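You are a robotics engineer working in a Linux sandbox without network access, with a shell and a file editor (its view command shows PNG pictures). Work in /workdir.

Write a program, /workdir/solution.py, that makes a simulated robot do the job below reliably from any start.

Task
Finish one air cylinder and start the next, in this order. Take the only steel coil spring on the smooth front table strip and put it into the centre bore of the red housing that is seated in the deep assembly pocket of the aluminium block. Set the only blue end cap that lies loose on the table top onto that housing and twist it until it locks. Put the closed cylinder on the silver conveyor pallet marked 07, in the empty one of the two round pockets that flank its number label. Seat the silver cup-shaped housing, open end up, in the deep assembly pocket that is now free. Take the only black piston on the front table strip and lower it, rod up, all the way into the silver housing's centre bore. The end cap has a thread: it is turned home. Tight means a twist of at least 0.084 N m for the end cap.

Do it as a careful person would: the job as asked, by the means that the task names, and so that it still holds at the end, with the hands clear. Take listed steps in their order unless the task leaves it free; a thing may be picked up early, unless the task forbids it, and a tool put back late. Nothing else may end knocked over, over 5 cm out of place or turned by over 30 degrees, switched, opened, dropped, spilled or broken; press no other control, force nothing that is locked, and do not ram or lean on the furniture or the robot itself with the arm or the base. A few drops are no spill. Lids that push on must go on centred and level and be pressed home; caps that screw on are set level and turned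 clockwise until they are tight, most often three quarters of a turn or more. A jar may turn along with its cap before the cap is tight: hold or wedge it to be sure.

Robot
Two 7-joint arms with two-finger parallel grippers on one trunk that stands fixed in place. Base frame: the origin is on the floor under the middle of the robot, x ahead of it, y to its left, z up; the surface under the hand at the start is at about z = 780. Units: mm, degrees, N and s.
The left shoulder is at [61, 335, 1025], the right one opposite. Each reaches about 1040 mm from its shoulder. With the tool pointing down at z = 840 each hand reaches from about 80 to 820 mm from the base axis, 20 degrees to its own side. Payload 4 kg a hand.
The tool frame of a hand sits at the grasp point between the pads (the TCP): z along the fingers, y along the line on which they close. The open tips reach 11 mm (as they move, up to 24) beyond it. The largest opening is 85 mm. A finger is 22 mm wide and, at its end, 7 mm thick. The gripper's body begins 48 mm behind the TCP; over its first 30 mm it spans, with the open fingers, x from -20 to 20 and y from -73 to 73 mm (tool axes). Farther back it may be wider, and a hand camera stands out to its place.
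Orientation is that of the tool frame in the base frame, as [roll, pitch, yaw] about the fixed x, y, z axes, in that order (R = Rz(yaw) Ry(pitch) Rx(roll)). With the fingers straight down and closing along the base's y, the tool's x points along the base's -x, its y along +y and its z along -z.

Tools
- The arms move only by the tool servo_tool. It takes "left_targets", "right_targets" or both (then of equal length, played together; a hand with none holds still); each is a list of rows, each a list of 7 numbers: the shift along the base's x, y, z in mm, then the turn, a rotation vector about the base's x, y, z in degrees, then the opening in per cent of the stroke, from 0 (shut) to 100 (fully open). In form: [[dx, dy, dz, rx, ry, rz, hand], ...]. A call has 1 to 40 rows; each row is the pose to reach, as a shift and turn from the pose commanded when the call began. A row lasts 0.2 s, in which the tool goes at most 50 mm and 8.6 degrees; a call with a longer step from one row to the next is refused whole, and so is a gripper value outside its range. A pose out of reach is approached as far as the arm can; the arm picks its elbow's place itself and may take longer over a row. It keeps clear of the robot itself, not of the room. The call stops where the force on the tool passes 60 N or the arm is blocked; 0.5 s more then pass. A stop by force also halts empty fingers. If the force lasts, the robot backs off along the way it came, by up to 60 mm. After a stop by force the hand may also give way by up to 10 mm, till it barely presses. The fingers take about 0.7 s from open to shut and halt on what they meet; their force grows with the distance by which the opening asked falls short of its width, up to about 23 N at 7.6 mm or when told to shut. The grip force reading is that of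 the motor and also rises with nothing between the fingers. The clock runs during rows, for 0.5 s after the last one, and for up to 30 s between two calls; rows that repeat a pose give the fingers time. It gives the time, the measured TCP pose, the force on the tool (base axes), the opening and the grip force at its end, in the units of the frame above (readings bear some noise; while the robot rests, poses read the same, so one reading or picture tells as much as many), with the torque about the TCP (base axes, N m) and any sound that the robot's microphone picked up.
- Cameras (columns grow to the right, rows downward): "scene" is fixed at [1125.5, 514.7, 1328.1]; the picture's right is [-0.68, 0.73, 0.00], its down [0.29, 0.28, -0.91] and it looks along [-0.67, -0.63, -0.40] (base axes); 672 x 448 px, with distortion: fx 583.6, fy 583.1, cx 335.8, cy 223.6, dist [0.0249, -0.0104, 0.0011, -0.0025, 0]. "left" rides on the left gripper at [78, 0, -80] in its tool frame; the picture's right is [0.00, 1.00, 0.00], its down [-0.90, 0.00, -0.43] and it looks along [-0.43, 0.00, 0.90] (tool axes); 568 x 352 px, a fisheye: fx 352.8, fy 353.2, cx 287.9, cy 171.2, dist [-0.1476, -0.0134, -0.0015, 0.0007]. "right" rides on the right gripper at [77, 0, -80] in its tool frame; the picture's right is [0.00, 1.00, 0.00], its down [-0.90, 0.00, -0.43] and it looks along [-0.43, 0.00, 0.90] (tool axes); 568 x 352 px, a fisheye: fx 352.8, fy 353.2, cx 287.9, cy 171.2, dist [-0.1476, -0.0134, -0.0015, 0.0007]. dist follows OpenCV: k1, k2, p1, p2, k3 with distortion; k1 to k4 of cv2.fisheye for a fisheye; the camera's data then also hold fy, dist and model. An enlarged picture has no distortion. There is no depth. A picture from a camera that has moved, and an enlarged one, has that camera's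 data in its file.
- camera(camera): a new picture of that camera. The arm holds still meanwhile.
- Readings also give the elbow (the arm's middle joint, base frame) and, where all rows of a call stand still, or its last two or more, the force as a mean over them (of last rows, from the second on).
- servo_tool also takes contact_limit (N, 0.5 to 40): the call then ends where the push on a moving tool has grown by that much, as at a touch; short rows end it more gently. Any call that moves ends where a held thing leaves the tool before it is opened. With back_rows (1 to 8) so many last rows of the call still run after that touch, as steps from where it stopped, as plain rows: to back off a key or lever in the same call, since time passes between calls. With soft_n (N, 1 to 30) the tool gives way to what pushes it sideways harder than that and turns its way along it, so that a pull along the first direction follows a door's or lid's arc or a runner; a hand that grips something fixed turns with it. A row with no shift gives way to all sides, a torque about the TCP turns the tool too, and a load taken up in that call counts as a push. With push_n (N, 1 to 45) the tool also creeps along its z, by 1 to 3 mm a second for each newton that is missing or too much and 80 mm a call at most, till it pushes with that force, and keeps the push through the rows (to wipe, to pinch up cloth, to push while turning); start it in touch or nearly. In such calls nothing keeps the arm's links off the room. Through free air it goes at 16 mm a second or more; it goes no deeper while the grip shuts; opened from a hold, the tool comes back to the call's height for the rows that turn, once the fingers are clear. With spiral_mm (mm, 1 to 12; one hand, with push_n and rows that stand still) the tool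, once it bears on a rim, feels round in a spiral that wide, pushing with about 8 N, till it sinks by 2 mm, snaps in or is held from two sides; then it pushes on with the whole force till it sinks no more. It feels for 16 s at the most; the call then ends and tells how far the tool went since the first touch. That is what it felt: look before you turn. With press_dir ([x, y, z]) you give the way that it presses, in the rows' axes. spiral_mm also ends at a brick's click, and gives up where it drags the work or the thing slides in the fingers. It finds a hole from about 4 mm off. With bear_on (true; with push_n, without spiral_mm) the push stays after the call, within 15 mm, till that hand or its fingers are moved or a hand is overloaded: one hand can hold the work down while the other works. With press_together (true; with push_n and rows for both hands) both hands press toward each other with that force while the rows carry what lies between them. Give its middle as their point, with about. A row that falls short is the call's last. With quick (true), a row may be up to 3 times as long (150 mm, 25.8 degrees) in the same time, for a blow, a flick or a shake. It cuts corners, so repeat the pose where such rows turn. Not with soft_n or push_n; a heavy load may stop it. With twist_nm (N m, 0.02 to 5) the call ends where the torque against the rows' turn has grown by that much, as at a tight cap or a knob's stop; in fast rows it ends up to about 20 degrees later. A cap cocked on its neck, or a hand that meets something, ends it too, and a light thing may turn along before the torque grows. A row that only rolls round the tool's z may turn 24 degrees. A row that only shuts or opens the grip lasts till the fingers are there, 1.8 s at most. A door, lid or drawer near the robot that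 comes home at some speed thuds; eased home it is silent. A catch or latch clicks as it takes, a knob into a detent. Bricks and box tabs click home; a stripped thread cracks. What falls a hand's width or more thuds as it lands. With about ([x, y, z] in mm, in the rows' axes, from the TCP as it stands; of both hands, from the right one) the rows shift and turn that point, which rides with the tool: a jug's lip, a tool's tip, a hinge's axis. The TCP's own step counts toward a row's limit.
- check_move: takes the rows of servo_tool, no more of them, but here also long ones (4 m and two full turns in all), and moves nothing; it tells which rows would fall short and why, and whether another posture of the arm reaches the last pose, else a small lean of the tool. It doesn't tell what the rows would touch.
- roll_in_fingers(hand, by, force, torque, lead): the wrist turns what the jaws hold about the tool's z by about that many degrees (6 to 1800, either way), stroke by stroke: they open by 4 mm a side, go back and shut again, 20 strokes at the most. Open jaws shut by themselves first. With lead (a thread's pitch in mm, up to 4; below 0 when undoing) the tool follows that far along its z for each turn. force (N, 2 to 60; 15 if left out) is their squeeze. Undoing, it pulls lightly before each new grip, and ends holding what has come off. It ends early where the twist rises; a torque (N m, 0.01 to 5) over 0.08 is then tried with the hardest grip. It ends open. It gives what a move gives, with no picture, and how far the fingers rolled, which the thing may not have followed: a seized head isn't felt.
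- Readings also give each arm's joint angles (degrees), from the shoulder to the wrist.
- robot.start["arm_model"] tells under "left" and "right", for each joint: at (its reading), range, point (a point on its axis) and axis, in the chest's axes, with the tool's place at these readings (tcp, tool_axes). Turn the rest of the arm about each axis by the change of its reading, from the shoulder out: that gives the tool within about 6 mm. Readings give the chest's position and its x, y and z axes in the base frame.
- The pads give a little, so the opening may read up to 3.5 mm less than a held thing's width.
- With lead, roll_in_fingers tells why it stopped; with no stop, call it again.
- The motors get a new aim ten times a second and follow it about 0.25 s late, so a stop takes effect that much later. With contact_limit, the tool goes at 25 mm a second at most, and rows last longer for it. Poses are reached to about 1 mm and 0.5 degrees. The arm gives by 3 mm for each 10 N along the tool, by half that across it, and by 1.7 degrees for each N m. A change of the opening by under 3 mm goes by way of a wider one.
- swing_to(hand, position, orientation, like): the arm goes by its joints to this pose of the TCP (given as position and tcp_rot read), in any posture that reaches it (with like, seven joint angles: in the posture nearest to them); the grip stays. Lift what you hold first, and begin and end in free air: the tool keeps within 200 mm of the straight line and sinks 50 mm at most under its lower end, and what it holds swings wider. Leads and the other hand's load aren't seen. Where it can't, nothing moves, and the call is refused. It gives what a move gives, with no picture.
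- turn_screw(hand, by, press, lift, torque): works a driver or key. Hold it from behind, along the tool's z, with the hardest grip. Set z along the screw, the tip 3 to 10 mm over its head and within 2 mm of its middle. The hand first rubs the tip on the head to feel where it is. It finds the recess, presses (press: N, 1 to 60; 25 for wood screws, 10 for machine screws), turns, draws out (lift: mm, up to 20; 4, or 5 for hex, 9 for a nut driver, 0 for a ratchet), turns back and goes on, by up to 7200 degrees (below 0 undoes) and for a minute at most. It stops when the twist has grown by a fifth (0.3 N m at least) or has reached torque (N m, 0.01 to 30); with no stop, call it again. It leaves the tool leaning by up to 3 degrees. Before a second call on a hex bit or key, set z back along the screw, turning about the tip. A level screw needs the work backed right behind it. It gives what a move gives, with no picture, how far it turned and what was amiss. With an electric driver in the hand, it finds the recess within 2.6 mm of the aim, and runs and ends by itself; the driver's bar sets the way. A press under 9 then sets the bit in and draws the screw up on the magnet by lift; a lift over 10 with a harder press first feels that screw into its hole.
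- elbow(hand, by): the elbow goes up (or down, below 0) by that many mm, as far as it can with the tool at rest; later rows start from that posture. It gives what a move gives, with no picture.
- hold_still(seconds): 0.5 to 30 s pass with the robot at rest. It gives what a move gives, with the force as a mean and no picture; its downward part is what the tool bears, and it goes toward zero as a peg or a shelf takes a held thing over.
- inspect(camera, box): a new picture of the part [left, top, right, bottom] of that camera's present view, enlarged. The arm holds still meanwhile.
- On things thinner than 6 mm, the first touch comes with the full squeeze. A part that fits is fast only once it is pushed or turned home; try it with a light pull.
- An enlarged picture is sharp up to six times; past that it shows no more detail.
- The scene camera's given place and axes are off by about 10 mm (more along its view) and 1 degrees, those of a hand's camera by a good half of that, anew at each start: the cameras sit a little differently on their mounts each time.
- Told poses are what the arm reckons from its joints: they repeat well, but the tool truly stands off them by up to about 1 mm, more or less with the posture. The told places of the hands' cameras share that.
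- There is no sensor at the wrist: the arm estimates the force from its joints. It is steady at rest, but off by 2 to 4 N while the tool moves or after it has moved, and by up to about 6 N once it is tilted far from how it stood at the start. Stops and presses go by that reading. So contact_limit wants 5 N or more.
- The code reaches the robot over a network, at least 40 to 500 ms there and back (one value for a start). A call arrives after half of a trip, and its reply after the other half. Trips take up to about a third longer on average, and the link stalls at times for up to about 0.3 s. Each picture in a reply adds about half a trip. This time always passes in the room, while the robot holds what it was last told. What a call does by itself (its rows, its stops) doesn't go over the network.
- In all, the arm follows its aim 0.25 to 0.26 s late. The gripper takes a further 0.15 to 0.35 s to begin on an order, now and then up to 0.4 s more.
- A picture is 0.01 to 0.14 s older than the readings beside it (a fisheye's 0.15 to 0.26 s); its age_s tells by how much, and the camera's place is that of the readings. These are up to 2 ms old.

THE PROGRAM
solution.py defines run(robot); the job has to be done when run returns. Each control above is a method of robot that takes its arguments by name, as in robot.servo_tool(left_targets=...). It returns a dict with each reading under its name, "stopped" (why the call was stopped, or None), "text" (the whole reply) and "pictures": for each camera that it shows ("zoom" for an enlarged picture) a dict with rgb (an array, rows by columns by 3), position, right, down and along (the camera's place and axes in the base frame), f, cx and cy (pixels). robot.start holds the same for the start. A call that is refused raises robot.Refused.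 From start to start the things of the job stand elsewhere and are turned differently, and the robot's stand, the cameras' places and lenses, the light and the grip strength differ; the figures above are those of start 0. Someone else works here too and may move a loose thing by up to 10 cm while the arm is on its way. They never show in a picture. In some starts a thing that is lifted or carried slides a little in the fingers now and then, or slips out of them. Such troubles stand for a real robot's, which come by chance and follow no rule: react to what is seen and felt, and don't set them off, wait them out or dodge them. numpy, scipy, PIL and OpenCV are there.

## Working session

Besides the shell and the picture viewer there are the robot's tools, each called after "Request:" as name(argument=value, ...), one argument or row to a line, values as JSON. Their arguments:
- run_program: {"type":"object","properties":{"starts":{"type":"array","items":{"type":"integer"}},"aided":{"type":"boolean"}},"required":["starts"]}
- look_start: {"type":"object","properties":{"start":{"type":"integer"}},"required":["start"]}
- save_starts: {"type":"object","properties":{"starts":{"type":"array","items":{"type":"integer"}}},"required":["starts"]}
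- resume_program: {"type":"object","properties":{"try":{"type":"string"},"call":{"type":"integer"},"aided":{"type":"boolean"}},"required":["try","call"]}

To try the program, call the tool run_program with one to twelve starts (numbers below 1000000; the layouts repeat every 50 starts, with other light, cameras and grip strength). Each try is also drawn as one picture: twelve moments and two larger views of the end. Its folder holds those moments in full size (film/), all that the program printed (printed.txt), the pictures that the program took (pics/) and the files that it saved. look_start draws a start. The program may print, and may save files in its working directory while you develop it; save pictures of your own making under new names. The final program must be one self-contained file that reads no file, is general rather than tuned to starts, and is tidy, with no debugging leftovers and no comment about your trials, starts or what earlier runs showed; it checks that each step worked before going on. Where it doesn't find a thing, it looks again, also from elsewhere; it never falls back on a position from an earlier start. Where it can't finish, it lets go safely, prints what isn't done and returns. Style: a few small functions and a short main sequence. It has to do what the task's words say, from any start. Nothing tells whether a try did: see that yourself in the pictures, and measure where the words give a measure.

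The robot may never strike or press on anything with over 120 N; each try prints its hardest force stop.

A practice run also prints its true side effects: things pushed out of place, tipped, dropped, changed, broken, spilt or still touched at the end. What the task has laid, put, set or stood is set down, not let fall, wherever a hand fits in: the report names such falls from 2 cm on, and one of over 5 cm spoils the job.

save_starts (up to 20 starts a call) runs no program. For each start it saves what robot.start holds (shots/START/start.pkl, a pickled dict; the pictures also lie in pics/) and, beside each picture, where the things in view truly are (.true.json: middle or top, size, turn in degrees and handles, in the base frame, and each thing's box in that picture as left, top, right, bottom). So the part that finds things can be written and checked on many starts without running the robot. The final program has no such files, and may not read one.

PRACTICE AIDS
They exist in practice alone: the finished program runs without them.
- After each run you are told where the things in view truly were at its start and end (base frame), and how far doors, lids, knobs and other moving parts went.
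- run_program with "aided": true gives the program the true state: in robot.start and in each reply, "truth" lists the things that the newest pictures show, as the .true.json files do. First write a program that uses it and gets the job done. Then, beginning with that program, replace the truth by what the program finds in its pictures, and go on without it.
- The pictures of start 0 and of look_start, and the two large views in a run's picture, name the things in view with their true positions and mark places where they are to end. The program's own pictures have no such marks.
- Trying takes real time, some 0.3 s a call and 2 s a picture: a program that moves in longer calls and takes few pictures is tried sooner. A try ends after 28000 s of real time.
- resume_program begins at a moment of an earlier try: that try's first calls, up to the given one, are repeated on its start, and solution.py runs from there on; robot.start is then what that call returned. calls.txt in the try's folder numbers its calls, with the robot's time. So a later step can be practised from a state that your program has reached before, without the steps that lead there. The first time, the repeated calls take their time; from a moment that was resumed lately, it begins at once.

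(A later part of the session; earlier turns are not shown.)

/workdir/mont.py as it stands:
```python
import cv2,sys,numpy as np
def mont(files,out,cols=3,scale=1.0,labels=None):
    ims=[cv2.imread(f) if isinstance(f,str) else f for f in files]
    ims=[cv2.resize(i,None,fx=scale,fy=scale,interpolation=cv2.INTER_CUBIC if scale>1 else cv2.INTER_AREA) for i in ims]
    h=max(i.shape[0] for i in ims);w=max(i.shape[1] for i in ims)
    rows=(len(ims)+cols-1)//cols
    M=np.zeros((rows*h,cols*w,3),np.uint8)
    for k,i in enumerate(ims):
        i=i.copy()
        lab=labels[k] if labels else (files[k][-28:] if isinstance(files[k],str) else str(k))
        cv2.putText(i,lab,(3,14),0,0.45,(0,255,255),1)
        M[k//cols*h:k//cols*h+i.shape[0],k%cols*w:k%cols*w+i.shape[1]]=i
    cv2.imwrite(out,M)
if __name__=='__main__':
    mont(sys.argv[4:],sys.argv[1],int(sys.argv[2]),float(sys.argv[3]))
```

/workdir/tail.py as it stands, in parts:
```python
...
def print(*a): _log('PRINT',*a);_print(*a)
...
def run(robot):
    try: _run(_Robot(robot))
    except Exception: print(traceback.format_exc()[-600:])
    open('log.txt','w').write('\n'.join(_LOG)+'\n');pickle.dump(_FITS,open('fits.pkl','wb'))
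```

```bash
cd /workdir && cut -c1-230 runs/018_start4/log.txt | sed -n '/pick closed/,$p' | grep -v "^  " | grep -v "see_held [cps]"; ls runs/018_start4/pics | grep png | tail -22 | tr '\n' ' '
```

```text
[183 t215] pick closed cylinder left
[184 t217]     grip (53.0,)  pos [727.9 -62.5 895.3] err [ 0.1  0.7 -0.2] F [-1.   0.1  0.3] w 53.3 []
[186 t221]     lower (18.5,)  pos [781.4 -94.7 846.5] err [-0.2  0.3 -0.1] F [-1.1  0.3 -0.9] w 53.3 ['coi 794,-102,822 y92 t0', 'cyl 794,-102,819 y158 t0', 'end 794,-102,832 y54 t0', 'pis 794,-102,820 y108 t0']
[187 t223]     grip (32.0,)  pos [781.4 -94.7 846.7] err [-0.2  0.3  0.1] F [-0.6  0.4 -1. ] w 39.6 ['coi 794,-102,822 y92 t0', 'cyl 794,-102,819 y158 t0', 'end 794,-102,832 y54 t0', 'pis 794,-102,820 y108 t0']
[188 t223]   fit#24 pick/see_held BLUE_DISC pic 188 [ 793.6 -102.3  836.5] d [-0.1 -0.1 -0.8] pitch 0.6 q 0.88
[188 t223]   held Fit(centre=array([ 1.35146367,  0.13420484, 17.5827245 ]), pitch=0.6495138381566066, quality=0.8789188692391933) ['coi 794,-102,822 y92 t0', 'cyl 794,-102,819 y158 t0', 'end 794,-102,832 y54 t0', 'pis 794,-102,82
[189 t225] place closed cylinder left
[193 t231]   fit#25 place/measure POCKET pic 193 [781.2 262.7 940.6] d [-0.5  0.   0. ] pitch 0.0 q 0.87
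[194 t231]   fit#26 place/see_held BLUE_DISC pic 194 [727.6 294.5 989. ] d [-0.8 -0.2 -1.7] pitch 2.5 q 0.90
[194 t231]   held Fit(centre=array([ 0.2892878 ,  0.59367409, 17.75662038]), pitch=2.5162958155822617, quality=0.9002140575011198) ['coi 728,295,976 y92 t1', 'cyl 728,295,973 y158 t1', 'end 728,295,986 y54 t1', 'pis 728,295,974 y1
[196 t234] feel_in left
[197 t235]   felt True [0.6 0.2 0.2] [-1.3  0.4  1.4] ['coi 782,263,952 y92 t1', 'cyl 782,264,949 y158 t1', 'end 781,264,961 y54 t1', 'pis 782,264,950 y108 t1']
[198 t237]     grip (47.0,)  pos [768.8 270.4 975.3] err [-0.1  0.2 -0. ] F [-1.1 -0.4  0.4] w 47.2 ['coi 781,263,951 y92 t0', 'cyl 781,263,948 y158 t0', 'end 781,263,961 y54 t0', 'pis 781,263,949 y108 t0']
[203 t241]   fit#27 put/measure BLUE_DISC pic 203 [781.1 263.  965.7] d [-0.6  0.4 -0.2] pitch 0.0 q 0.94
[203 t241] PRINT closed cylinder [-0.6  0.4 -0.2]
[206 t247] find_part silver housing right
[211 t252]   fit#28 find_part/search SILVER_RIM pic 211 [ 433.7 -112.5  805.3] d [-0.3 -0.5  0.3] pitch 0.0 q 0.72
[213 t255]   fit#29 search/measure SILVER_RIM pic 213 [ 434.1 -112.3  805.5] d [0.3 0.2 0.2] pitch 0.0 q 0.73
[213 t255] pick silver housing right
[214 t257]     grip (53.0,)  pos [ 396.5 -135.2  870.2] err [ 0.2 -0.3 -0. ] F [-3.3 -1.1 -1.5] w 53.3 []
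[216 t260]     lower (15.0,)  pos [ 431.3 -114.2  820.8] err [ 0.3 -0.1  0.3] F [-0.3 -1.7 -0.8] w 53.3 ['cyl 435,-112,792 y157 t0']
[217 t262]     grip (32.0,)  pos [ 431.3 -114.2  820.9] err [ 0.3 -0.1  0.4] F [-0.8 -1.5 -0.7] w 39.6 ['cyl 435,-112,793 y157 t0']
[218 t262]   fit#30 pick/see_held SILVER_RIM pic 218 [ 434.6 -112.2  804.8] d [ 0.4  0.3 -0.8] pitch -1.7 q 0.55
[218 t262]   held Fit(centre=array([-3.28221992, -0.07410377, 16.2659307 ]), pitch=-1.6613255627031684, quality=0.5521681699662918) ['cyl 435,-112,793 y157 t0'] [ 431.3 -114.2  820.9]
[219 t264] place silver housing right
[223 t269]   fit#31 place/measure POCKET pic 223 [ 793.8 -102.6  819.6] d [-0.1 -0.   0. ] pitch 0.0 q 0.71
[224 t269]   fit#32 place/see_held SILVER_RIM pic 224 [ 755.9 -114.5  868.6] d [ 0.1  0.2 -0.6] pitch -1.6 q 0.63
[224 t269]   held Fit(centre=array([-3.48221188, -0.19644016, 15.96662225]), pitch=-1.6211926041711724, quality=0.6298254632052088) ['cyl 756,-114,856 y144 t0'] [ 752.5 -115.8  884.5]
[226 t272] feel_in right
[229 t275]   felt True [0.7 0.4 1. ] [ 0.1 -3.3  1.4] ['cyl 795,-102,820 y144 t0']
[230 t277]     grip (47.0,)  pos [ 790.8 -103.2  847.2] err [0.3 0.5 0.2] F [-1.4 -1.9 -1.1] w 46.8 ['cyl 795,-102,819 y144 t0']
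[233 t280]   fit#33 put/measure SILVER_RIM pic 233 [ 794.5 -102.   832.3] d [0.6 0.6 0.6] pitch 0.0 q 0.72
[233 t280] PRINT silver housing [0.6 0.6 0.6]
[233 t280] find_part piston right
[238 t286]   fit#34 find_part/search BLACK_DISC pic 238 [ 418.8 -187.6  801. ] d [-0.2 -0.6  0. ] pitch 0.0 q 0.68
[240 t288]   fit#35 search/measure BLACK_DISC pic 240 [ 419.6 -187.6  801. ] d [ 0.9 -0.   0. ] pitch 0.0 q 0.85
[240 t288] pick piston right
[241 t290]     grip (21.0,)  pos [ 377.5 -174.7  866.5] err [ 0.3 -0.3  0.5] F [-1.1 -1.8  0. ] w 20.9 []
[243 t293]     lower (13.0,)  pos [ 415.8 -186.2  820.3] err [0.2 0.1 0.6] F [-0.5 -0.4  1.6] w 20.9 ['pis 420,-187,790 y-90 t0']
[244 t295]     grip (0.0,)  pos [ 415.8 -186.2  820.3] err [0.2 0.1 0.6] F [-0.3 -0.9  1.6] w 7.6 ['pis 420,-188,790 y-90 t0']
[245 t295]   fit#36 pick/see_held BLACK_DISC pic 245 [ 424.2 -189.2  803.9] d [ 4.5 -1.8  2.9] pitch -12.4 q 0.29
[245 t295]   held Fit(centre=array([ 1.08226735,  0.42134095, 18.66359005]), pitch=-12.424230361923087, quality=0.29210418800607596) ['pis 420,-188,790 y-90 t0'] [ 415.8 -186.2  820.3]
[246 t297] place piston right
[248 t300]   !! stopped in row 12 (right hand): the held thing left the tool; the commanded pose is now the measured one ["right joints allow a turn about the tool's z of: [210.0, -220.0]", 'stopped in row 12 (right hand): the hel
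[248 t300] PRINT y", line 490, in place
<run_path>.Mishap: right arm: stopped in row 12 (right hand): the held thing left the tool; the commanded pose is now the measured one

089_zoom.png 092_zoom.png 098_zoom.png 104_zoom.png 105_zoom.png 132_zoom.png 212_zoom.png 217_zoom.png 223_zoom.png 224_zoom.png 234_zoom.png 242_right.png 243_zoom.png 245_zoom.png 250_zoom.png 256_zoom.png 257_zoom.png 267_zoom.png 271_right.png 272_zoom.png 274_zoom.png 280_zoom.png 
```

```bash
cd /workdir && P=runs/018_start4/pics; python3 mont.py v/a.png 4 0.7 $P/217_zoom.png $P/223_zoom.png $P/256_zoom.png $P/257_zoom.png $P/267_zoom.png $P/272_zoom.png $P/274_zoom.png $P/280_zoom.png; ls runs/018_start4 runs/018_start4/film
```

```text
runs/018_start4:
calls.txt
film
film.png
fits.pkl
log.txt
pics
printed.txt
solution.py

runs/018_start4/film:
00_0s.png
01_24s.png
02_50s.png
03_66s.png
04_85s.png
05_102s.png
06_127s.png
07_152s.png
08_178s.png
09_213s.png
10_264s.png
11_301s.png
```

View /workdir/v/a.png

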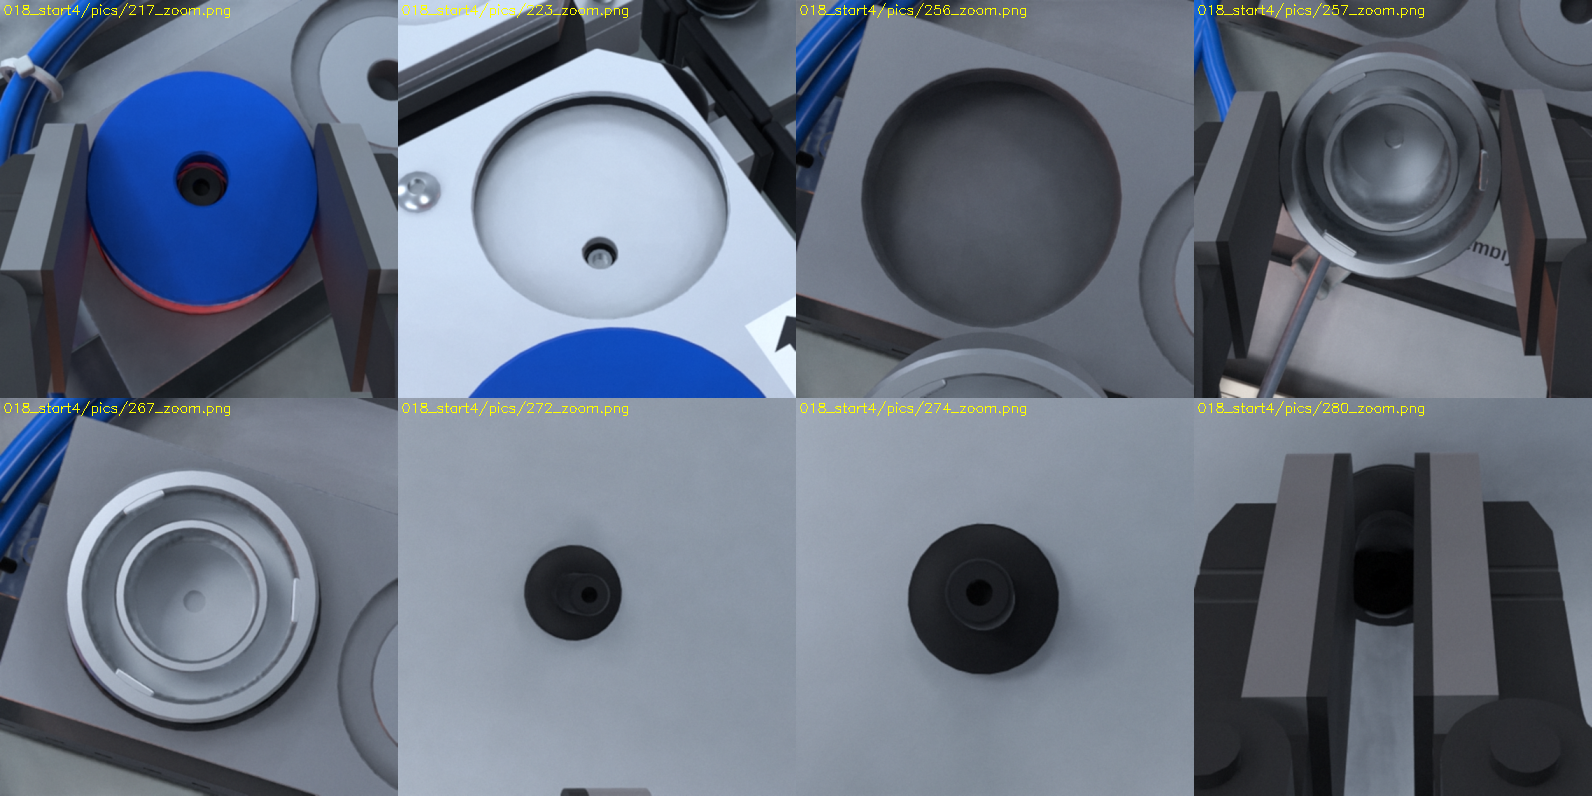

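```bash
cd /workdir && sed -i 's/    except Exception: print(traceback.format_exc()\[-600:\])/    except Exception as e: _log(traceback.format_exc());print(repr(e)[:110])/' tail.py && sed -i 's/^def print(\*a): .*/def print(*a): _log("PRINT",*a);(_print(*a) if len(a)==1 else None)/' tail.py && cat main.py tail.py > solution.py
```

```text
(no output)
```

Request:
run_program(
  starts=[0,1,2,3,5,6,7,8,9,10,11,12],
  aided=true,
)

```text
start 0: the program ran to its end; ended at 283 s after 221 calls; force stops 0; side effects: none; picture: runs/019_start0/film.png
truly, at the start (base frame, mm): coil spring middle [420.0, -65.0, 788.0], turned -90.0 degrees; housing in block top [794.0, -152.0, 810.0], turned -90.0 degrees; cylinder housing middle [794.0, -152.0, 819.0], turned -40.0 degrees; rear right pocket of pallet seven top [782.0, 213.0, 936.0], turned -90.0 degrees; cylinder housing middle [420.0, -165.0, 792.0], turned -90.0 degrees; deep assembly pocket top [794.0, -152.0, 807.0], turned -90.0 degrees; piston middle [414.0, -230.0, 790.0], turned -129.0 degrees; housing silver top [420.0, -165.0, 783.0], turned 159.0 degrees; cylinder housing middle [663.0, 213.0, 948.0], turned -35.0 degrees; conveyor pallet middle [715.0, 246.0, 922.0], turned -90.0 degrees
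truly, at the end (base frame, mm): coil spring middle [782.0, 215.0, 951.0], turned 42.0 degrees; housing in block top [781.0, 214.0, 939.0], turned 61.0 degrees; cylinder housing middle [781.0, 214.0, 948.0], turned 111.0 degrees; rear right pocket of pallet seven top [782.0, 213.0, 936.0], turned -90.0 degrees; cylinder housing middle [710.0, -176.0, 799.0], turned -117.0 degrees; deep assembly pocket top [794.0, -152.0, 807.0], turned -90.0 degrees; piston middle [414.0, -230.0, 790.0], turned -129.0 degrees; housing silver top [710.0, -172.0, 790.0], turned 136.0 degrees; duct cover middle [747.0, -74.0, 809.0], turned -90.0 degrees; coil spring middle [834.0, -332.0, 806.0], turned -90.0 degrees; spring slide middle [834.0, -374.0, 796.0], slid to 0.0 (shut 0.0, open 80.0); duct cover middle [747.0, -424.0, 809.0], turned -90.0 degrees; plate clamp knob middle [903.0, 86.0, 793.0], turned to 0.0 degrees (shut 0.0, open 360.0); round inductor middle [998.0, -343.0, 828.0], turned -70.0 degrees; cylinder housing middle [663.0, 213.0, 948.0], turned -35.0 degrees; conveyor clamp knob middle [866.0, 138.0, 792.0], turned to 0.0 degrees (shut 0.0, open 360.0)
truly, parts that move: conveyor clamp knob turns from 0 (shut) to 360 (open) degrees: 0 at the start, 0 to 0 on the way, 0 at the end; plate clamp knob turns from 0 (shut) to 360 (open) degrees: 0 at the start, 0 to 0 on the way, 0 at the end; spring slide slides from 0 (shut) to 80 (open) mm: 0 at the start, 0 to 0 on the way, 0 at the end; outer left cupboard door turns from 0 (shut) to 100 (open) degrees: 0 at the start, 0 to 0 on the way, 0 at the end
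Mishap('right arm: stopped in row 12 (right hand): the held thing left the tool; the commanded pose is now the

start 1: the program ran to its end; ended at 277 s after 188 calls; force stops 0; side effects: none; picture: runs/019_start1/film.png
truly, at the start (base frame, mm): coil spring middle [472.0, -44.0, 788.0], turned 65.0 degrees; housing in block top [844.0, -152.0, 810.0], turned -90.0 degrees; cylinder housing middle [844.0, -152.0, 819.0], turned -40.0 degrees; rear right pocket of pallet seven top [832.0, 213.0, 936.0], turned -90.0 degrees; cylinder housing middle [466.0, -136.0, 792.0], turned -121.0 degrees; deep assembly pocket top [844.0, -152.0, 807.0], turned -90.0 degrees; piston middle [462.0, -231.0, 790.0], turned -99.0 degrees; housing silver top [466.0, -136.0, 783.0], turned 128.0 degrees; cylinder housing middle [713.0, 213.0, 948.0], turned -35.0 degrees
truly, at the end (base frame, mm): coil spring middle [845.0, -153.0, 822.0], turned 144.0 degrees; housing in block top [845.0, -151.0, 810.0], turned 6.0 degrees; cylinder housing middle [845.0, -151.0, 819.0], turned 56.0 degrees; rear right pocket of pallet seven top [832.0, 213.0, 936.0], turned -90.0 degrees; cylinder housing middle [466.0, -136.0, 792.0], turned -121.0 degrees; deep assembly pocket top [844.0, -152.0, 807.0], turned -90.0 degrees; piston middle [462.0, -231.0, 790.0], turned -99.0 degrees; housing silver top [466.0, -136.0, 783.0], turned 128.0 degrees; end cap middle [845.0, -151.0, 832.0], turned -51.0 degrees; piston middle [845.0, -152.0, 820.0], turned 6.0 degrees; duct cover middle [797.0, -74.0, 809.0], turned -90.0 degrees; coil spring middle [884.0, -332.0, 806.0], turned -90.0 degrees; spring slide middle [884.0, -375.0, 796.0], slid to 0.0 (shut 0.0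, open 80.0); round inductor middle [1048.0, -343.0, 828.0], turned -70.0 degrees; duct cover middle [797.0, -425.0, 809.0], turned -90.0 degrees; plate clamp knob middle [953.0, 86.0, 793.0], turned to 0.0 degrees (shut 0.0, open 360.0)
truly, parts that move: conveyor clamp knob turns from 0 (shut) to 360 (open) degrees: 0 at the start, 0 to 0 on the way, 0 at the end; plate clamp knob turns from 0 (shut) to 360 (open) degrees: 0 at the start, 0 to 0 on the way, 0 at the end; spring slide slides from 0 (shut) to 80 (open) mm: 0 at the start, 0 to 0 on the way, 0 at the end; outer left cupboard door turns from 0 (shut) to 100 (open) degrees: 0 at the start, 0 to 0 on the way, 0 at the end
Mishap('right arm: out of reach')

start 2: the program ran to its end; ended at 83 s after 53 calls; force stops 0; side effects: none; picture: runs/019_start2/film.png
truly, at the start (base frame, mm): coil spring middle [474.0, -110.0, 788.0], turned 167.0 degrees; housing in block top [844.0, -202.0, 810.0], turned -90.0 degrees; cylinder housing middle [844.0, -202.0, 819.0], turned -40.0 degrees; rear right pocket of pallet seven top [832.0, 163.0, 936.0], turned -90.0 degrees; cylinder housing middle [488.0, -197.0, 792.0], turned -131.0 degrees; deep assembly pocket top [844.0, -202.0, 807.0], turned -90.0 degrees; piston middle [470.0, -282.0, 790.0], turned -90.0 degrees; housing silver top [488.0, -197.0, 783.0], turned 118.0 degrees
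truly, at the end (base frame, mm): coil spring middle [564.0, -135.0, 788.0], turned 161.0 degrees; housing in block top [844.0, -202.0, 810.0], turned -90.0 degrees; cylinder housing middle [844.0, -202.0, 819.0], turned -40.0 degrees; rear right pocket of pallet seven top [832.0, 163.0, 936.0], turned -90.0 degrees; cylinder housing middle [488.0, -197.0, 792.0], turned -131.0 degrees; deep assembly pocket top [844.0, -202.0, 807.0], turned -90.0 degrees; piston middle [470.0, -282.0, 790.0], turned -90.0 degrees; housing silver top [488.0, -197.0, 783.0], turned 118.0 degrees; end cap middle [737.0, -270.0, 784.0], turned -90.0 degrees; duct cover middle [797.0, -124.0, 809.0], turned -90.0 degrees; cylinder housing middle [713.0, 163.0, 948.0], turned -35.0 degrees; relay middle [592.0, -523.0, 791.0], turned -87.0 degrees; conveyor pallet middle [765.0, 196.0, 922.0], turned -90.0 degrees
truly, parts that move: conveyor clamp knob turns from 0 (shut) to 360 (open) degrees: 0 at the start, 0 to 0 on the way, 0 at the end; plate clamp knob turns from 0 (shut) to 360 (open) degrees: 0 at the start, 0 to 0 on the way, 0 at the end; spring slide slides from 0 (shut) to 80 (open) mm: 0 at the start, 0 to 0 on the way, 0 at the end
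Mishap('the fingers missed the spring')

start 3: the program ran to its end; ended at 316 s after 222 calls; force stops 0; side effects: none; picture: runs/019_start3/film.png
truly, at the start (base frame, mm): coil spring middle [420.0, -50.0, 788.0], turned -90.0 degrees; housing in block top [794.0, -152.0, 810.0], turned -90.0 degrees; cylinder housing middle [794.0, -152.0, 819.0], turned -40.0 degrees; rear right pocket of pallet seven top [782.0, 213.0, 936.0], turned -90.0 degrees; cylinder housing middle [420.0, -150.0, 792.0], turned -90.0 degrees; deep assembly pocket top [794.0, -152.0, 807.0], turned -90.0 degrees; piston middle [426.0, -213.0, 790.0], turned -118.0 degrees; housing silver top [420.0, -150.0, 783.0], turned 159.0 degrees; cylinder housing middle [663.0, 213.0, 948.0], turned -35.0 degrees
truly, at the end (base frame, mm): coil spring middle [795.0, -151.0, 822.0], turned -153.0 degrees; housing in block top [795.0, -152.0, 810.0], turned -136.0 degrees; cylinder housing middle [795.0, -152.0, 819.0], turned -86.0 degrees; rear right pocket of pallet seven top [782.0, 213.0, 936.0], turned -90.0 degrees; cylinder housing middle [420.0, -150.0, 792.0], turned -90.0 degrees; deep assembly pocket top [794.0, -152.0, 807.0], turned -90.0 degrees; piston middle [426.0, -213.0, 790.0], turned -118.0 degrees; housing silver top [420.0, -150.0, 783.0], turned 159.0 degrees; end cap middle [795.0, -152.0, 832.0], turned 167.0 degrees; piston middle [795.0, -152.0, 820.0], turned -136.0 degrees; duct cover middle [747.0, -74.0, 809.0], turned -90.0 degrees; coil spring middle [834.0, -332.0, 806.0], turned -90.0 degrees; spring slide middle [834.0, -375.0, 796.0], slid to 0.0 (shut 0.0, open 80.0); coil spring middle [834.0, -412.0, 813.0], turned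 -90.0 degrees; plate clamp knob middle [903.0, 86.0, 793.0], turned to 0.0 degrees (shut 0.0, open 360.0); round inductor middle [998.0, -343.0, 828.0], turned -70.0 degrees
truly, parts that move: conveyor clamp knob turns from 0 (shut) to 360 (open) degrees: 0 at the start, 0 to 0 on the way, 0 at the end; plate clamp knob turns from 0 (shut) to 360 (open) degrees: 0 at the start, 0 to 0 on the way, 0 at the end; spring slide slides from 0 (shut) to 80 (open) mm: 0 at the start, 0 to 0 on the way, 0 at the end; outer left cupboard door turns from 0 (shut) to 100 (open) degrees: 0 at the start, 0 to 0 on the way, 0 at the end
Failed("the end cap doesn't get tight")

start 5: the program ran to its end; ended at 81 s after 59 calls; force stops 0; side effects: none; picture: runs/019_start5/film.png
truly, at the start (base frame, mm): coil spring middle [420.0, -13.0, 788.0], turned -90.0 degrees; housing in block top [794.0, -102.0, 810.0], turned -90.0 degrees; cylinder housing middle [794.0, -102.0, 819.0], turned -40.0 degrees; rear right pocket of pallet seven top [782.0, 263.0, 936.0], turned -90.0 degrees; cylinder housing middle [420.0, -113.0, 792.0], turned -90.0 degrees; deep assembly pocket top [794.0, -102.0, 807.0], turned -90.0 degrees; piston middle [416.0, -186.0, 790.0], turned -47.0 degrees; housing silver top [420.0, -113.0, 783.0], turned 159.0 degrees; cylinder housing middle [663.0, 263.0, 948.0], turned -35.0 degrees; relay middle [542.0, -423.0, 791.0], turned -87.0 degrees
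truly, at the end (base frame, mm): coil spring middle [569.0, 16.0, 788.0], turned 117.0 degrees; housing in block top [794.0, -102.0, 810.0], turned -90.0 degrees; cylinder housing middle [794.0, -102.0, 819.0], turned -40.0 degrees; rear right pocket of pallet seven top [782.0, 263.0, 936.0], turned -90.0 degrees; cylinder housing middle [420.0, -113.0, 792.0], turned -90.0 degrees; deep assembly pocket top [794.0, -102.0, 807.0], turned -90.0 degrees; piston middle [416.0, -186.0, 790.0], turned -47.0 degrees; housing silver top [420.0, -113.0, 783.0], turned 159.0 degrees; duct cover middle [747.0, -24.0, 809.0], turned -90.0 degrees; piston middle [795.0, -102.0, 820.0], turned -90.0 degrees; end cap middle [687.0, -170.0, 784.0], turned -90.0 degrees; coil spring middle [834.0, -282.0, 806.0], turned -90.0 degrees; spring slide middle [834.0, -324.0, 796.0], slid to 0.0 (shut 0.0, open 80.0); duct cover middle [747.0, -374.0, 809.0], turned -90.0 degrees; cylinder housing middle [663.0, 263.0, 948.0], turned -35.0 degrees; plate clamp knob middle [903.0, 136.0, 793.0], turned to 0.0 degrees (shut 0.0, open 360.0)
truly, parts that move: conveyor clamp knob turns from 0 (shut) to 360 (open) degrees: 0 at the start, 0 to 0 on the way, 0 at the end; plate clamp knob turns from 0 (shut) to 360 (open) degrees: 0 at the start, 0 to 0 on the way, 0 at the end; spring slide slides from 0 (shut) to 80 (open) mm: 0 at the start, 0 to 0 on the way, 0 at the end; outer left cupboard door turns from 0 (shut) to 100 (open) degrees: 0 at the start, 0 to 0 on the way, 0 at the end
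Mishap('right arm: stopped in row 11 (right hand): the held thing left the tool; the commanded pose is now the

start 6: the program ran to its end; ended at 266 s after 223 calls; force stops 0; side effects: none; picture: runs/019_start6/film.png
truly, at the start (base frame, mm): coil spring middle [424.0, -31.0, 788.0], turned -116.0 degrees; housing in block top [794.0, -152.0, 810.0], turned -90.0 degrees; cylinder housing middle [794.0, -152.0, 819.0], turned -40.0 degrees; rear right pocket of pallet seven top [782.0, 213.0, 936.0], turned -90.0 degrees; cylinder housing middle [430.0, -150.0, 792.0], turned -90.0 degrees; deep assembly pocket top [794.0, -152.0, 807.0], turned -90.0 degrees; piston middle [436.0, -269.0, 790.0], turned 88.0 degrees; housing silver top [430.0, -150.0, 783.0], turned 159.0 degrees; cylinder housing middle [663.0, 213.0, 948.0], turned -35.0 degrees
truly, at the end (base frame, mm): coil spring middle [794.0, -149.0, 822.0], turned -146.0 degrees; housing in block top [794.0, -151.0, 810.0], turned -97.0 degrees; cylinder housing middle [794.0, -151.0, 819.0], turned -47.0 degrees; rear right pocket of pallet seven top [782.0, 213.0, 936.0], turned -90.0 degrees; cylinder housing middle [430.0, -150.0, 792.0], turned -90.0 degrees; deep assembly pocket top [794.0, -152.0, 807.0], turned -90.0 degrees; piston middle [436.0, -269.0, 790.0], turned 88.0 degrees; housing silver top [430.0, -150.0, 783.0], turned 159.0 degrees; end cap middle [794.0, -151.0, 832.0], turned -154.0 degrees; piston middle [794.0, -151.0, 820.0], turned -97.0 degrees; duct cover middle [747.0, -74.0, 809.0], turned -90.0 degrees; coil spring middle [834.0, -332.0, 806.0], turned -90.0 degrees; spring slide middle [834.0, -375.0, 796.0], slid to 0.0 (shut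 0.0, open 80.0); coil spring middle [834.0, -412.0, 813.0], turned -90.0 degrees; plate clamp knob middle [903.0, 86.0, 793.0], turned to 0.0 degrees (shut 0.0, open 360.0); round inductor middle [998.0, -343.0, 828.0], turned -70.0 degrees
truly, parts that move: conveyor clamp knob turns from 0 (shut) to 360 (open) degrees: 0 at the start, 0 to 0 on the way, 0 at the end; plate clamp knob turns from 0 (shut) to 360 (open) degrees: 0 at the start, 0 to 0 on the way, 0 at the end; spring slide slides from 0 (shut) to 80 (open) mm: 0 at the start, 0 to 0 on the way, 0 at the end; outer left cupboard door turns from 0 (shut) to 100 (open) degrees: 0 at the start, 0 to 0 on the way, 0 at the end
Failed("the end cap doesn't get tight")

start 7: the program ran to its end; ended at 209 s after 178 calls; force stops 0; side effects: none; picture: runs/019_start7/film.png
truly, at the start (base frame, mm): coil spring middle [420.0, -120.0, 788.0], turned -90.0 degrees; housing in block top [794.0, -202.0, 810.0], turned -90.0 degrees; cylinder housing middle [794.0, -202.0, 819.0], turned -40.0 degrees; rear right pocket of pallet seven top [782.0, 163.0, 936.0], turned -90.0 degrees; cylinder housing middle [409.0, -183.0, 792.0], turned -49.0 degrees; deep assembly pocket top [794.0, -202.0, 807.0], turned -90.0 degrees; piston middle [403.0, -291.0, 790.0], turned -66.0 degrees; housing silver top [409.0, -183.0, 783.0], turned -160.0 degrees; cylinder housing middle [663.0, 163.0, 948.0], turned -35.0 degrees; conveyor pallet middle [715.0, 196.0, 922.0], turned -90.0 degrees
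truly, at the end (base frame, mm): coil spring middle [794.0, -201.0, 822.0], turned 109.0 degrees; housing in block top [794.0, -201.0, 810.0], turned 110.0 degrees; cylinder housing middle [794.0, -201.0, 819.0], turned 160.0 degrees; rear right pocket of pallet seven top [782.0, 163.0, 936.0], turned -90.0 degrees; cylinder housing middle [409.0, -183.0, 792.0], turned -49.0 degrees; deep assembly pocket top [794.0, -202.0, 807.0], turned -90.0 degrees; piston middle [403.0, -291.0, 790.0], turned -66.0 degrees; housing silver top [409.0, -183.0, 783.0], turned -160.0 degrees; duct cover middle [747.0, -124.0, 809.0], turned -90.0 degrees; end cap middle [794.0, -201.0, 832.0], turned 55.0 degrees; piston middle [794.0, -201.0, 820.0], turned 110.0 degrees; coil spring middle [834.0, -382.0, 806.0], turned -90.0 degrees; plate clamp knob middle [903.0, 36.0, 793.0], turned to 0.0 degrees (shut 0.0, open 360.0); conveyor clamp knob middle [866.0, 88.0, 792.0], turned to 0.0 degrees (shut 0.0, open 360.0); spring slide middle [834.0, -425.0, 796.0], slid to 0.0 (shut 0.0, open 80.0); relay middle [542.0, -523.0, 791.0], turned -87.0 degrees
truly, parts that move: conveyor clamp knob turns from 0 (shut) to 360 (open) degrees: 0 at the start, 0 to 0 on the way, 0 at the end; plate clamp knob turns from 0 (shut) to 360 (open) degrees: 0 at the start, 0 to 0 on the way, 0 at the end; spring slide slides from 0 (shut) to 80 (open) mm: 0 at the start, 0 to 0 on the way, 0 at the end; outer left cupboard door turns from 0 (shut) to 100 (open) degrees: 0 at the start, 0 to 0 on the way, 0 at the end
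TypeError("unsupported operand type(s) for -: 'NoneType' and 'float'")

start 8: the program ran to its end; ended at 146 s after 131 calls; force stops 0; side effects: cap is still touched; picture: runs/019_start8/film.png
truly, at the start (base frame, mm): coil spring middle [436.0, 13.0, 788.0], turned -162.0 degrees; housing in block top [794.0, -102.0, 810.0], turned -90.0 degrees; cylinder housing middle [794.0, -102.0, 819.0], turned -40.0 degrees; rear right pocket of pallet seven top [782.0, 263.0, 936.0], turned -90.0 degrees; cylinder housing middle [437.0, -100.0, 792.0], turned -90.0 degrees; deep assembly pocket top [794.0, -102.0, 807.0], turned -90.0 degrees; piston middle [437.0, -200.0, 790.0], turned -90.0 degrees; housing silver top [437.0, -100.0, 783.0], turned 159.0 degrees; cylinder housing middle [663.0, 263.0, 948.0], turned -35.0 degrees; conveyor pallet middle [715.0, 296.0, 922.0], turned -90.0 degrees
truly, at the end (base frame, mm): coil spring middle [794.0, -100.0, 823.0], turned 169.0 degrees; housing in block top [794.0, -101.0, 810.0], turned -92.0 degrees; cylinder housing middle [794.0, -101.0, 820.0], turned -42.0 degrees; rear right pocket of pallet seven top [782.0, 263.0, 936.0], turned -90.0 degrees; cylinder housing middle [437.0, -100.0, 792.0], turned -90.0 degrees; deep assembly pocket top [794.0, -102.0, 807.0], turned -90.0 degrees; piston middle [437.0, -200.0, 790.0], turned -90.0 degrees; housing silver top [437.0, -100.0, 783.0], turned 159.0 degrees; end cap middle [794.0, -101.0, 836.0], turned -87.0 degrees; piston middle [794.0, -101.0, 821.0], turned -92.0 degrees; duct cover middle [747.0, -24.0, 809.0], turned -90.0 degrees; coil spring middle [834.0, -282.0, 806.0], turned -90.0 degrees; spring slide middle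 [834.0, -325.0, 796.0], slid to 0.0 (shut 0.0, open 80.0); coil spring middle [834.0, -362.0, 813.0], turned -90.0 degrees; plate clamp knob middle [903.0, 136.0, 793.0], turned to 0.0 degrees (shut 0.0, open 360.0); duct cover middle [747.0, -375.0, 809.0], turned -90.0 degrees
truly, parts that move: conveyor clamp knob turns from 0 (shut) to 360 (open) degrees: 0 at the start, 0 to 0 on the way, 0 at the end; plate clamp knob turns from 0 (shut) to 360 (open) degrees: 0 at the start, 0 to 0 on the way, 0 at the end; spring slide slides from 0 (shut) to 80 (open) mm: 0 at the start, 0 to 0 on the way, 0 at the end; outer left cupboard door turns from 0 (shut) to 100 (open) degrees: 0 at the start, 0 to 0 on the way, 0 at the end
Mishap("the end cap doesn't go in")

start 9: the program ran to its end; ended at 77 s after 59 calls; force stops 0; side effects: none; picture: runs/019_start9/film.png
truly, at the start (base frame, mm): coil spring middle [439.0, -45.0, 788.0], turned 94.0 degrees; housing in block top [794.0, -152.0, 810.0], turned -90.0 degrees; cylinder housing middle [794.0, -152.0, 819.0], turned -40.0 degrees; rear right pocket of pallet seven top [782.0, 213.0, 936.0], turned -90.0 degrees; cylinder housing middle [440.0, -136.0, 792.0], turned 167.0 degrees; deep assembly pocket top [794.0, -152.0, 807.0], turned -90.0 degrees; piston middle [423.0, -225.0, 790.0], turned -93.0 degrees; housing silver top [440.0, -136.0, 783.0], turned 56.0 degrees; cylinder housing middle [663.0, 213.0, 948.0], turned -35.0 degrees; end cap middle [687.0, -220.0, 784.0], turned -90.0 degrees; relay middle [542.0, -473.0, 791.0], turned -87.0 degrees
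truly, at the end (base frame, mm): coil spring middle [430.0, -91.0, 788.0], turned 159.0 degrees; housing in block top [794.0, -152.0, 810.0], turned -90.0 degrees; cylinder housing middle [794.0, -152.0, 819.0], turned -40.0 degrees; rear right pocket of pallet seven top [782.0, 213.0, 936.0], turned -90.0 degrees; cylinder housing middle [440.0, -136.0, 792.0], turned 167.0 degrees; deep assembly pocket top [794.0, -152.0, 807.0], turned -90.0 degrees; piston middle [423.0, -225.0, 790.0], turned -93.0 degrees; housing silver top [440.0, -136.0, 783.0], turned 56.0 degrees; duct cover middle [747.0, -74.0, 809.0], turned -90.0 degrees; end cap middle [687.0, -220.0, 784.0], turned -90.0 degrees; piston middle [794.0, -152.0, 820.0], turned -90.0 degrees; cylinder housing middle [663.0, 213.0, 948.0], turned -35.0 degrees; coil spring middle [834.0, -332.0, 806.0], turned -90.0 degrees; duct cover middle [747.0, -425.0, 809.0], turned -90.0 degrees; spring slide middle [834.0, -375.0, 796.0], slid to 0.0 (shut 0.0, open 80.0); conveyor pallet middle [715.0, 246.0, 922.0], turned -90.0 degrees
truly, parts that move: conveyor clamp knob turns from 0 (shut) to 360 (open) degrees: 0 at the start, 0 to 0 on the way, 0 at the end; plate clamp knob turns from 0 (shut) to 360 (open) degrees: 0 at the start, 0 to 0 on the way, 0 at the end; spring slide slides from 0 (shut) to 80 (open) mm: 0 at the start, 0 to 0 on the way, 0 at the end; outer left cupboard door turns from 0 (shut) to 100 (open) degrees: 0 at the start, 0 to 0 on the way, 0 at the end
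Mishap('right arm: stopped in row 8 (right hand): the held thing left the tool; the commanded pose is now the

start 10: the program ran to its end; ended at 279 s after 223 calls; force stops 0; side effects: none; picture: runs/019_start10/film.png
truly, at the start (base frame, mm): coil spring middle [415.0, -45.0, 788.0], turned -102.0 degrees; housing in block top [794.0, -152.0, 810.0], turned -90.0 degrees; cylinder housing middle [794.0, -152.0, 819.0], turned -40.0 degrees; rear right pocket of pallet seven top [782.0, 213.0, 936.0], turned -90.0 degrees; cylinder housing middle [400.0, -165.0, 792.0], turned 69.0 degrees; deep assembly pocket top [794.0, -152.0, 807.0], turned -90.0 degrees; piston middle [416.0, -256.0, 790.0], turned 93.0 degrees; housing silver top [400.0, -165.0, 783.0], turned -42.0 degrees; cylinder housing middle [663.0, 213.0, 948.0], turned -35.0 degrees
truly, at the end (base frame, mm): coil spring middle [795.0, -152.0, 822.0], turned -121.0 degrees; housing in block top [794.0, -151.0, 810.0], turned -79.0 degrees; cylinder housing middle [794.0, -151.0, 819.0], turned -29.0 degrees; rear right pocket of pallet seven top [782.0, 213.0, 936.0], turned -90.0 degrees; cylinder housing middle [400.0, -165.0, 792.0], turned 69.0 degrees; deep assembly pocket top [794.0, -152.0, 807.0], turned -90.0 degrees; piston middle [416.0, -256.0, 790.0], turned 93.0 degrees; housing silver top [400.0, -165.0, 783.0], turned -42.0 degrees; end cap middle [794.0, -151.0, 832.0], turned -136.0 degrees; piston middle [794.0, -151.0, 820.0], turned -79.0 degrees; duct cover middle [747.0, -74.0, 809.0], turned -90.0 degrees; coil spring middle [834.0, -332.0, 806.0], turned -90.0 degrees; spring slide middle [834.0, -374.0, 796.0], slid to 0.0 (shut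 0.0, open 80.0); coil spring middle [834.0, -412.0, 813.0], turned -90.0 degrees; plate clamp knob middle [903.0, 86.0, 793.0], turned to 0.0 degrees (shut 0.0, open 360.0); round inductor middle [998.0, -343.0, 828.0], turned -70.0 degrees
truly, parts that move: conveyor clamp knob turns from 0 (shut) to 360 (open) degrees: 0 at the start, 0 to 0 on the way, 0 at the end; plate clamp knob turns from 0 (shut) to 360 (open) degrees: 0 at the start, 0 to 0 on the way, 0 at the end; spring slide slides from 0 (shut) to 80 (open) mm: 0 at the start, 0 to 0 on the way, 0 at the end; outer left cupboard door turns from 0 (shut) to 100 (open) degrees: 0 at the start, 0 to 0 on the way, 0 at the end
Failed("the end cap doesn't get tight")

start 11: the program ran to its end; ended at 88 s after 57 calls; force stops 0; side effects: none; picture: runs/019_start11/film.png
truly, at the start (base frame, mm): coil spring middle [431.0, -63.0, 788.0], turned -117.0 degrees; housing in block top [794.0, -152.0, 810.0], turned -90.0 degrees; cylinder housing middle [794.0, -152.0, 819.0], turned -40.0 degrees; rear right pocket of pallet seven top [782.0, 213.0, 936.0], turned -90.0 degrees; cylinder housing middle [420.0, -150.0, 792.0], turned -90.0 degrees; deep assembly pocket top [794.0, -152.0, 807.0], turned -90.0 degrees; piston middle [413.0, -269.0, 790.0], turned -84.0 degrees; housing silver top [420.0, -150.0, 783.0], turned 159.0 degrees; cylinder housing middle [663.0, 213.0, 948.0], turned -35.0 degrees
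truly, at the end (base frame, mm): coil spring middle [512.0, -89.0, 788.0], turned 151.0 degrees; housing in block top [794.0, -152.0, 810.0], turned -90.0 degrees; cylinder housing middle [794.0, -152.0, 819.0], turned -40.0 degrees; rear right pocket of pallet seven top [782.0, 213.0, 936.0], turned -90.0 degrees; cylinder housing middle [420.0, -150.0, 792.0], turned -90.0 degrees; deep assembly pocket top [794.0, -152.0, 807.0], turned -90.0 degrees; piston middle [413.0, -269.0, 790.0], turned -84.0 degrees; housing silver top [420.0, -150.0, 783.0], turned 159.0 degrees; piston middle [795.0, -152.0, 820.0], turned -90.0 degrees; duct cover middle [747.0, -74.0, 809.0], turned -90.0 degrees; end cap middle [687.0, -220.0, 784.0], turned -90.0 degrees; coil spring middle [834.0, -332.0, 806.0], turned -90.0 degrees; spring slide middle [834.0, -374.0, 796.0], slid to 0.0 (shut 0.0, open 80.0); duct cover middle [747.0, -424.0, 809.0], turned -90.0 degrees; plate clamp knob middle [903.0, 86.0, 793.0], turned to 0.0 degrees (shut 0.0, open 360.0); round inductor middle [998.0, -343.0, 828.0], turned -70.0 degrees
truly, parts that move: conveyor clamp knob turns from 0 (shut) to 360 (open) degrees: 0 at the start, 0 to 0 on the way, 0 at the end; plate clamp knob turns from 0 (shut) to 360 (open) degrees: 0 at the start, 0 to 0 on the way, 0 at the end; spring slide slides from 0 (shut) to 80 (open) mm: 0 at the start, 0 to 0 on the way, 0 at the end; outer left cupboard door turns from 0 (shut) to 100 (open) degrees: 0 at the start, 0 to 0 on the way, 0 at the end
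Mishap('right arm: stopped in row 12 (right hand): the held thing left the tool; the commanded pose is now the

start 12: the program ran to its end; ended at 270 s after 233 calls; force stops 0; side effects: none; picture: runs/019_start12/film.png
truly, at the start (base frame, mm): coil spring middle [451.0, -50.0, 788.0], turned -90.0 degrees; housing in block top [844.0, -152.0, 810.0], turned -90.0 degrees; cylinder housing middle [844.0, -152.0, 819.0], turned -40.0 degrees; rear right pocket of pallet seven top [832.0, 213.0, 936.0], turned -90.0 degrees; cylinder housing middle [468.0, -134.0, 792.0], turned 158.0 degrees; deep assembly pocket top [844.0, -152.0, 807.0], turned -90.0 degrees; piston middle [472.0, -223.0, 790.0], turned -8.0 degrees; housing silver top [468.0, -134.0, 783.0], turned 47.0 degrees; cylinder housing middle [713.0, 213.0, 948.0], turned -35.0 degrees
truly, at the end (base frame, mm): coil spring middle [843.0, -153.0, 822.0], turned -117.0 degrees; housing in block top [844.0, -151.0, 810.0], turned -98.0 degrees; cylinder housing middle [844.0, -151.0, 819.0], turned -48.0 degrees; rear right pocket of pallet seven top [832.0, 213.0, 936.0], turned -90.0 degrees; cylinder housing middle [468.0, -134.0, 792.0], turned 158.0 degrees; deep assembly pocket top [844.0, -152.0, 807.0], turned -90.0 degrees; piston middle [472.0, -223.0, 790.0], turned -8.0 degrees; housing silver top [468.0, -134.0, 783.0], turned 47.0 degrees; end cap middle [844.0, -151.0, 832.0], turned -153.0 degrees; piston middle [844.0, -151.0, 820.0], turned -98.0 degrees; duct cover middle [797.0, -74.0, 809.0], turned -90.0 degrees; coil spring middle [884.0, -332.0, 806.0], turned -90.0 degrees; spring slide middle [884.0, -375.0, 796.0], slid to 0.0 (shut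 0.0, open 80.0); coil spring middle [884.0, -412.0, 813.0], turned -90.0 degrees; plate clamp knob middle [953.0, 86.0, 793.0], turned to 0.0 degrees (shut 0.0, open 360.0); round inductor middle [1048.0, -343.0, 828.0], turned -70.0 degrees
truly, parts that move: conveyor clamp knob turns from 0 (shut) to 360 (open) degrees: 0 at the start, 0 to 0 on the way, 0 at the end; plate clamp knob turns from 0 (shut) to 360 (open) degrees: 0 at the start, 0 to 0 on the way, 0 at the end; spring slide slides from 0 (shut) to 80 (open) mm: 0 at the start, 0 to 0 on the way, 0 at the end; outer left cupboard door turns from 0 (shut) to 100 (open) degrees: 0 at the start, 0 to 0 on the way, 0 at the end
Failed("the end cap doesn't get tight")
```

```bash
cd /workdir && for s in 0 1 3 6 7 10 12; do echo "== $s $(grep -E 'PRINT -?0\.' runs/019_start$s/log.txt | sed -E 's/.*PRINT ([-0-9.]+) \[.* ([0-9.]+) *\] \[.*/\1@\2/' | tr '\n' ' ')"; done; for s in 0 5 9 11 2; do echo "== $s"; grep -E "!!|lower|held Fit" runs/019_start$s/log.txt | tail -3 | sed -E 's/\["right joints.*one.\]//; s/Fit\(.*quality=[0-9.]*\)//' | cut -c1-330; done; echo; sed -n '/place end cap/,/Traceback/p' runs/019_start8/log.txt | cut -c1-250;  grep -B3 Traceback runs/019_start7/log.txt | cut -c1-200
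```

```text
== 0 0.04@14.1 0.1@14. 0.08@15.5 0.06@15.4 0.16@17.2 
== 1 0.07@15.5 0.08@15.5 0.08@12.2 0.1@17. 0.1@19.2 0.19@19.4 
== 3 -0.01@16.2 0.05@17.1 0.06@17.7 0.03@20.2 0.06@20.9 0.07@21.5 0.07@22.2 0.06@23.8 
== 6 -0.15@17.2 -0.12@14.8 -0.09@17.5 -0.04@20.5 -0.0@20.1 -0.03@20.9 -0.04@21.6 -0.04@21.9 
== 7 0.01@17. 0.12@17.2 0.23@15.9 0.2@18.1 
== 10 -0.12@14. -0.02@15.2 -0.05@16.4 0.08@20.1 -0.03@16.3 -0.02@19. -0.01@20. -0.0@19.8 
== 12 -0.02@13.7 0.0@13.1 -0.01@17. 0.06@16.2 0.11@16.3 0.1@17.2 0.06@20.4 0.1@19.1 
== 0
[216 t274]     lower (15.0,)  pos [ 416.3 -164.8  820.5] err [ 0.1 -0.1  0.3] F [-1.2  0.6  0.3] w 53.6 ['cyl 420,-165,792 y-90 t0']
[218 t276]   held  ['cyl 420,-165,793 y-90 t0'] [ 416.2 -164.7  820.5]
[221 t283]   !! stopped in row 12 (right hand): the held thing left the tool; the commanded pose is now the measured one  [430.0, 419.8, 1079.2] [752.0, -162.0, 905.3]
== 5
[54 t73]     lower (14.0,)  pos [416.1 -16.1 814.9] err [-0.2 -0.5  0.3] F [1.2 0.4 1.2] w 27.9 ['coi 420,-13,788 y-90 t0']
[56 t75]   held  ['coi 419,-12,789 y-90 t0'] [416.4 -15.2 814.9]
[59 t81]   !! stopped in row 11 (right hand): the held thing left the tool; the commanded pose is now the measured one  [430.3, 420.1, 1079.9] [698.3, -100.1, 904.8]
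== 9
[54 t71]     lower (14.0,)  pos [435.7 -47.4 815.1] err [-0.2  0.3  0.5] F [-0.9 -1.7 -0.1] w 27.6 ['coi 439,-45,788 y94 t0']
[56 t72]   held  ['coi 439,-45,789 y94 t0'] [435.7 -47.4 815.2]
[59 t77]   !! stopped in row 8 (right hand): the held thing left the tool; the commanded pose is now the measured one  [430.5, 420.0, 1079.7] [607.0, -111.9, 904.4]
== 11
[52 t79]     lower (14.0,)  pos [426.7 -66.5 814.5] err [-0.1 -0.1 -0.1] F [ 1.2 -2.4  1.1] w 28.1 ['coi 431,-63,788 y-117 t0']
[54 t81]   held  ['coi 431,-63,789 y-117 t1'] [426.7 -66.5 814.7]
[57 t88]   !! stopped in row 12 (right hand): the held thing left the tool; the commanded pose is now the measured one  [430.5, 420.2, 1080.4] [734.7, -158.3, 904.9]
== 2
[52 t81]     lower (14.0,)  pos [ 468.  -112.4  814.5] err [-0.1 -0.6 -0.1] F [ 0.1  0.5 -0.3] w 27.6 []

[83 t106] place end cap right
[87 t112]   fit#20 place/measure RED_RIM pic 87 [ 794.3 -101.   832.1] d [0.  0.5 0. ] pitch 0.0 q 0.82
[87 t112] see_held end cap right
[88 t112]   fit#21 place/see_held BLUE_DISC pic 88 [ 755.8 -113.5  878.5] d [0.1 0.1 0.4] pitch -1.3 q 0.82
[88 t112]   held Fit(centre=array([-4.5487483 , -0.07093108, 18.08372054]), pitch=-1.251689938344012, quality=0.8241098320309228) ['end 756,-114,875 y-87 t0'] [ 752.5 -114.6  896.8]
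[90 t115] feel_in right
[131 t146]   felt False [ 1.9 -0.7  2.5] [ 4.6 -2.1  2.1] ['coi 794,-100,823 y169 t1', 'cyl 794,-101,820 y-42 t1', 'end 794,-101,836 y-87 t1', 'pis 794,-101,821 y-92 t1']
[131 t146] Traceback (most recent call last):
[170 t193] PRINT 0.2 [-1.7 -4.  18.1] [ 1.3 -0.1 -1.3]
[178 t209]   fit#23 put/measure BLUE_DISC pic 178 [ 800.9 -192.2  841. ] d [6.3 9.4 4.1] pitch 0.0 q 0.20
[178 t209] pick closed cylinder left
[178 t209] Traceback (most recent call last):
```

```bash
cd /workdir && for s in 0 1 3 6 7 8 10 12; do echo "== $s"; grep -E "held Fit" runs/019_start$s/log.txt | python3 -c "
import sys,re,numpy as np
o=[]
for l in sys.stdin:
    m=re.findall(r\"'(\w+) (-?\d+),(-?\d+),(-?\d+) y(-?\d+) t(\d+)'\",l);p=np.array(l.rsplit('[',1)[1].strip()[:-1].split(),float)
    if m: m=m[0];o.append('%s%s t%s'%(m[0],(np.array(m[1:4],float)-p).round(0).astype(int).tolist(),m[5]))
print(' | '.join(o))"; done
```

```text
== 0
coi[4, 3, -26] t0 | coi[5, 1, -26] t0 | end[4, 0, -22] t0 | end[4, 1, -22] t1 | coi[12, -7, -23] t0 | coi[12, -7, -23] t1 | cyl[4, 0, -28] t0
== 1
coi[3, 2, -26] t1 | coi[4, 1, -27] t1 | end[4, 1, -22] t0 | end[4, 1, -22] t0
== 3
coi[2, 2, -26] t0 | coi[4, 2, -28] t0 | end[2, 1, -25] t0 | end[2, 2, -25] t1
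== 6
coi[4, 3, -26] t0 | coi[5, 1, -25] t0 | end[4, 1, -21] t0 | end[4, 1, -21] t0
== 7
coi[4, 0, -26] t1 | coi[4, 0, -27] t0 | end[3, 0, -22] t0 | end[3, 0, -22] t0
== 8
coi[3, 3, -26] t1 | coi[4, 1, -26] t1 | end[3, 0, -22] t0 | end[4, 1, -22] t0
== 10
coi[3, 3, -26] t0 | coi[5, 2, -26] t0 | end[4, 1, -22] t0 | end[4, 1, -22] t0
== 12
coi[3, 3, -26] t0 | coi[4, 1, -26] t0 | end[3, 0, -23] t0 | end[4, 0, -22] t0
```

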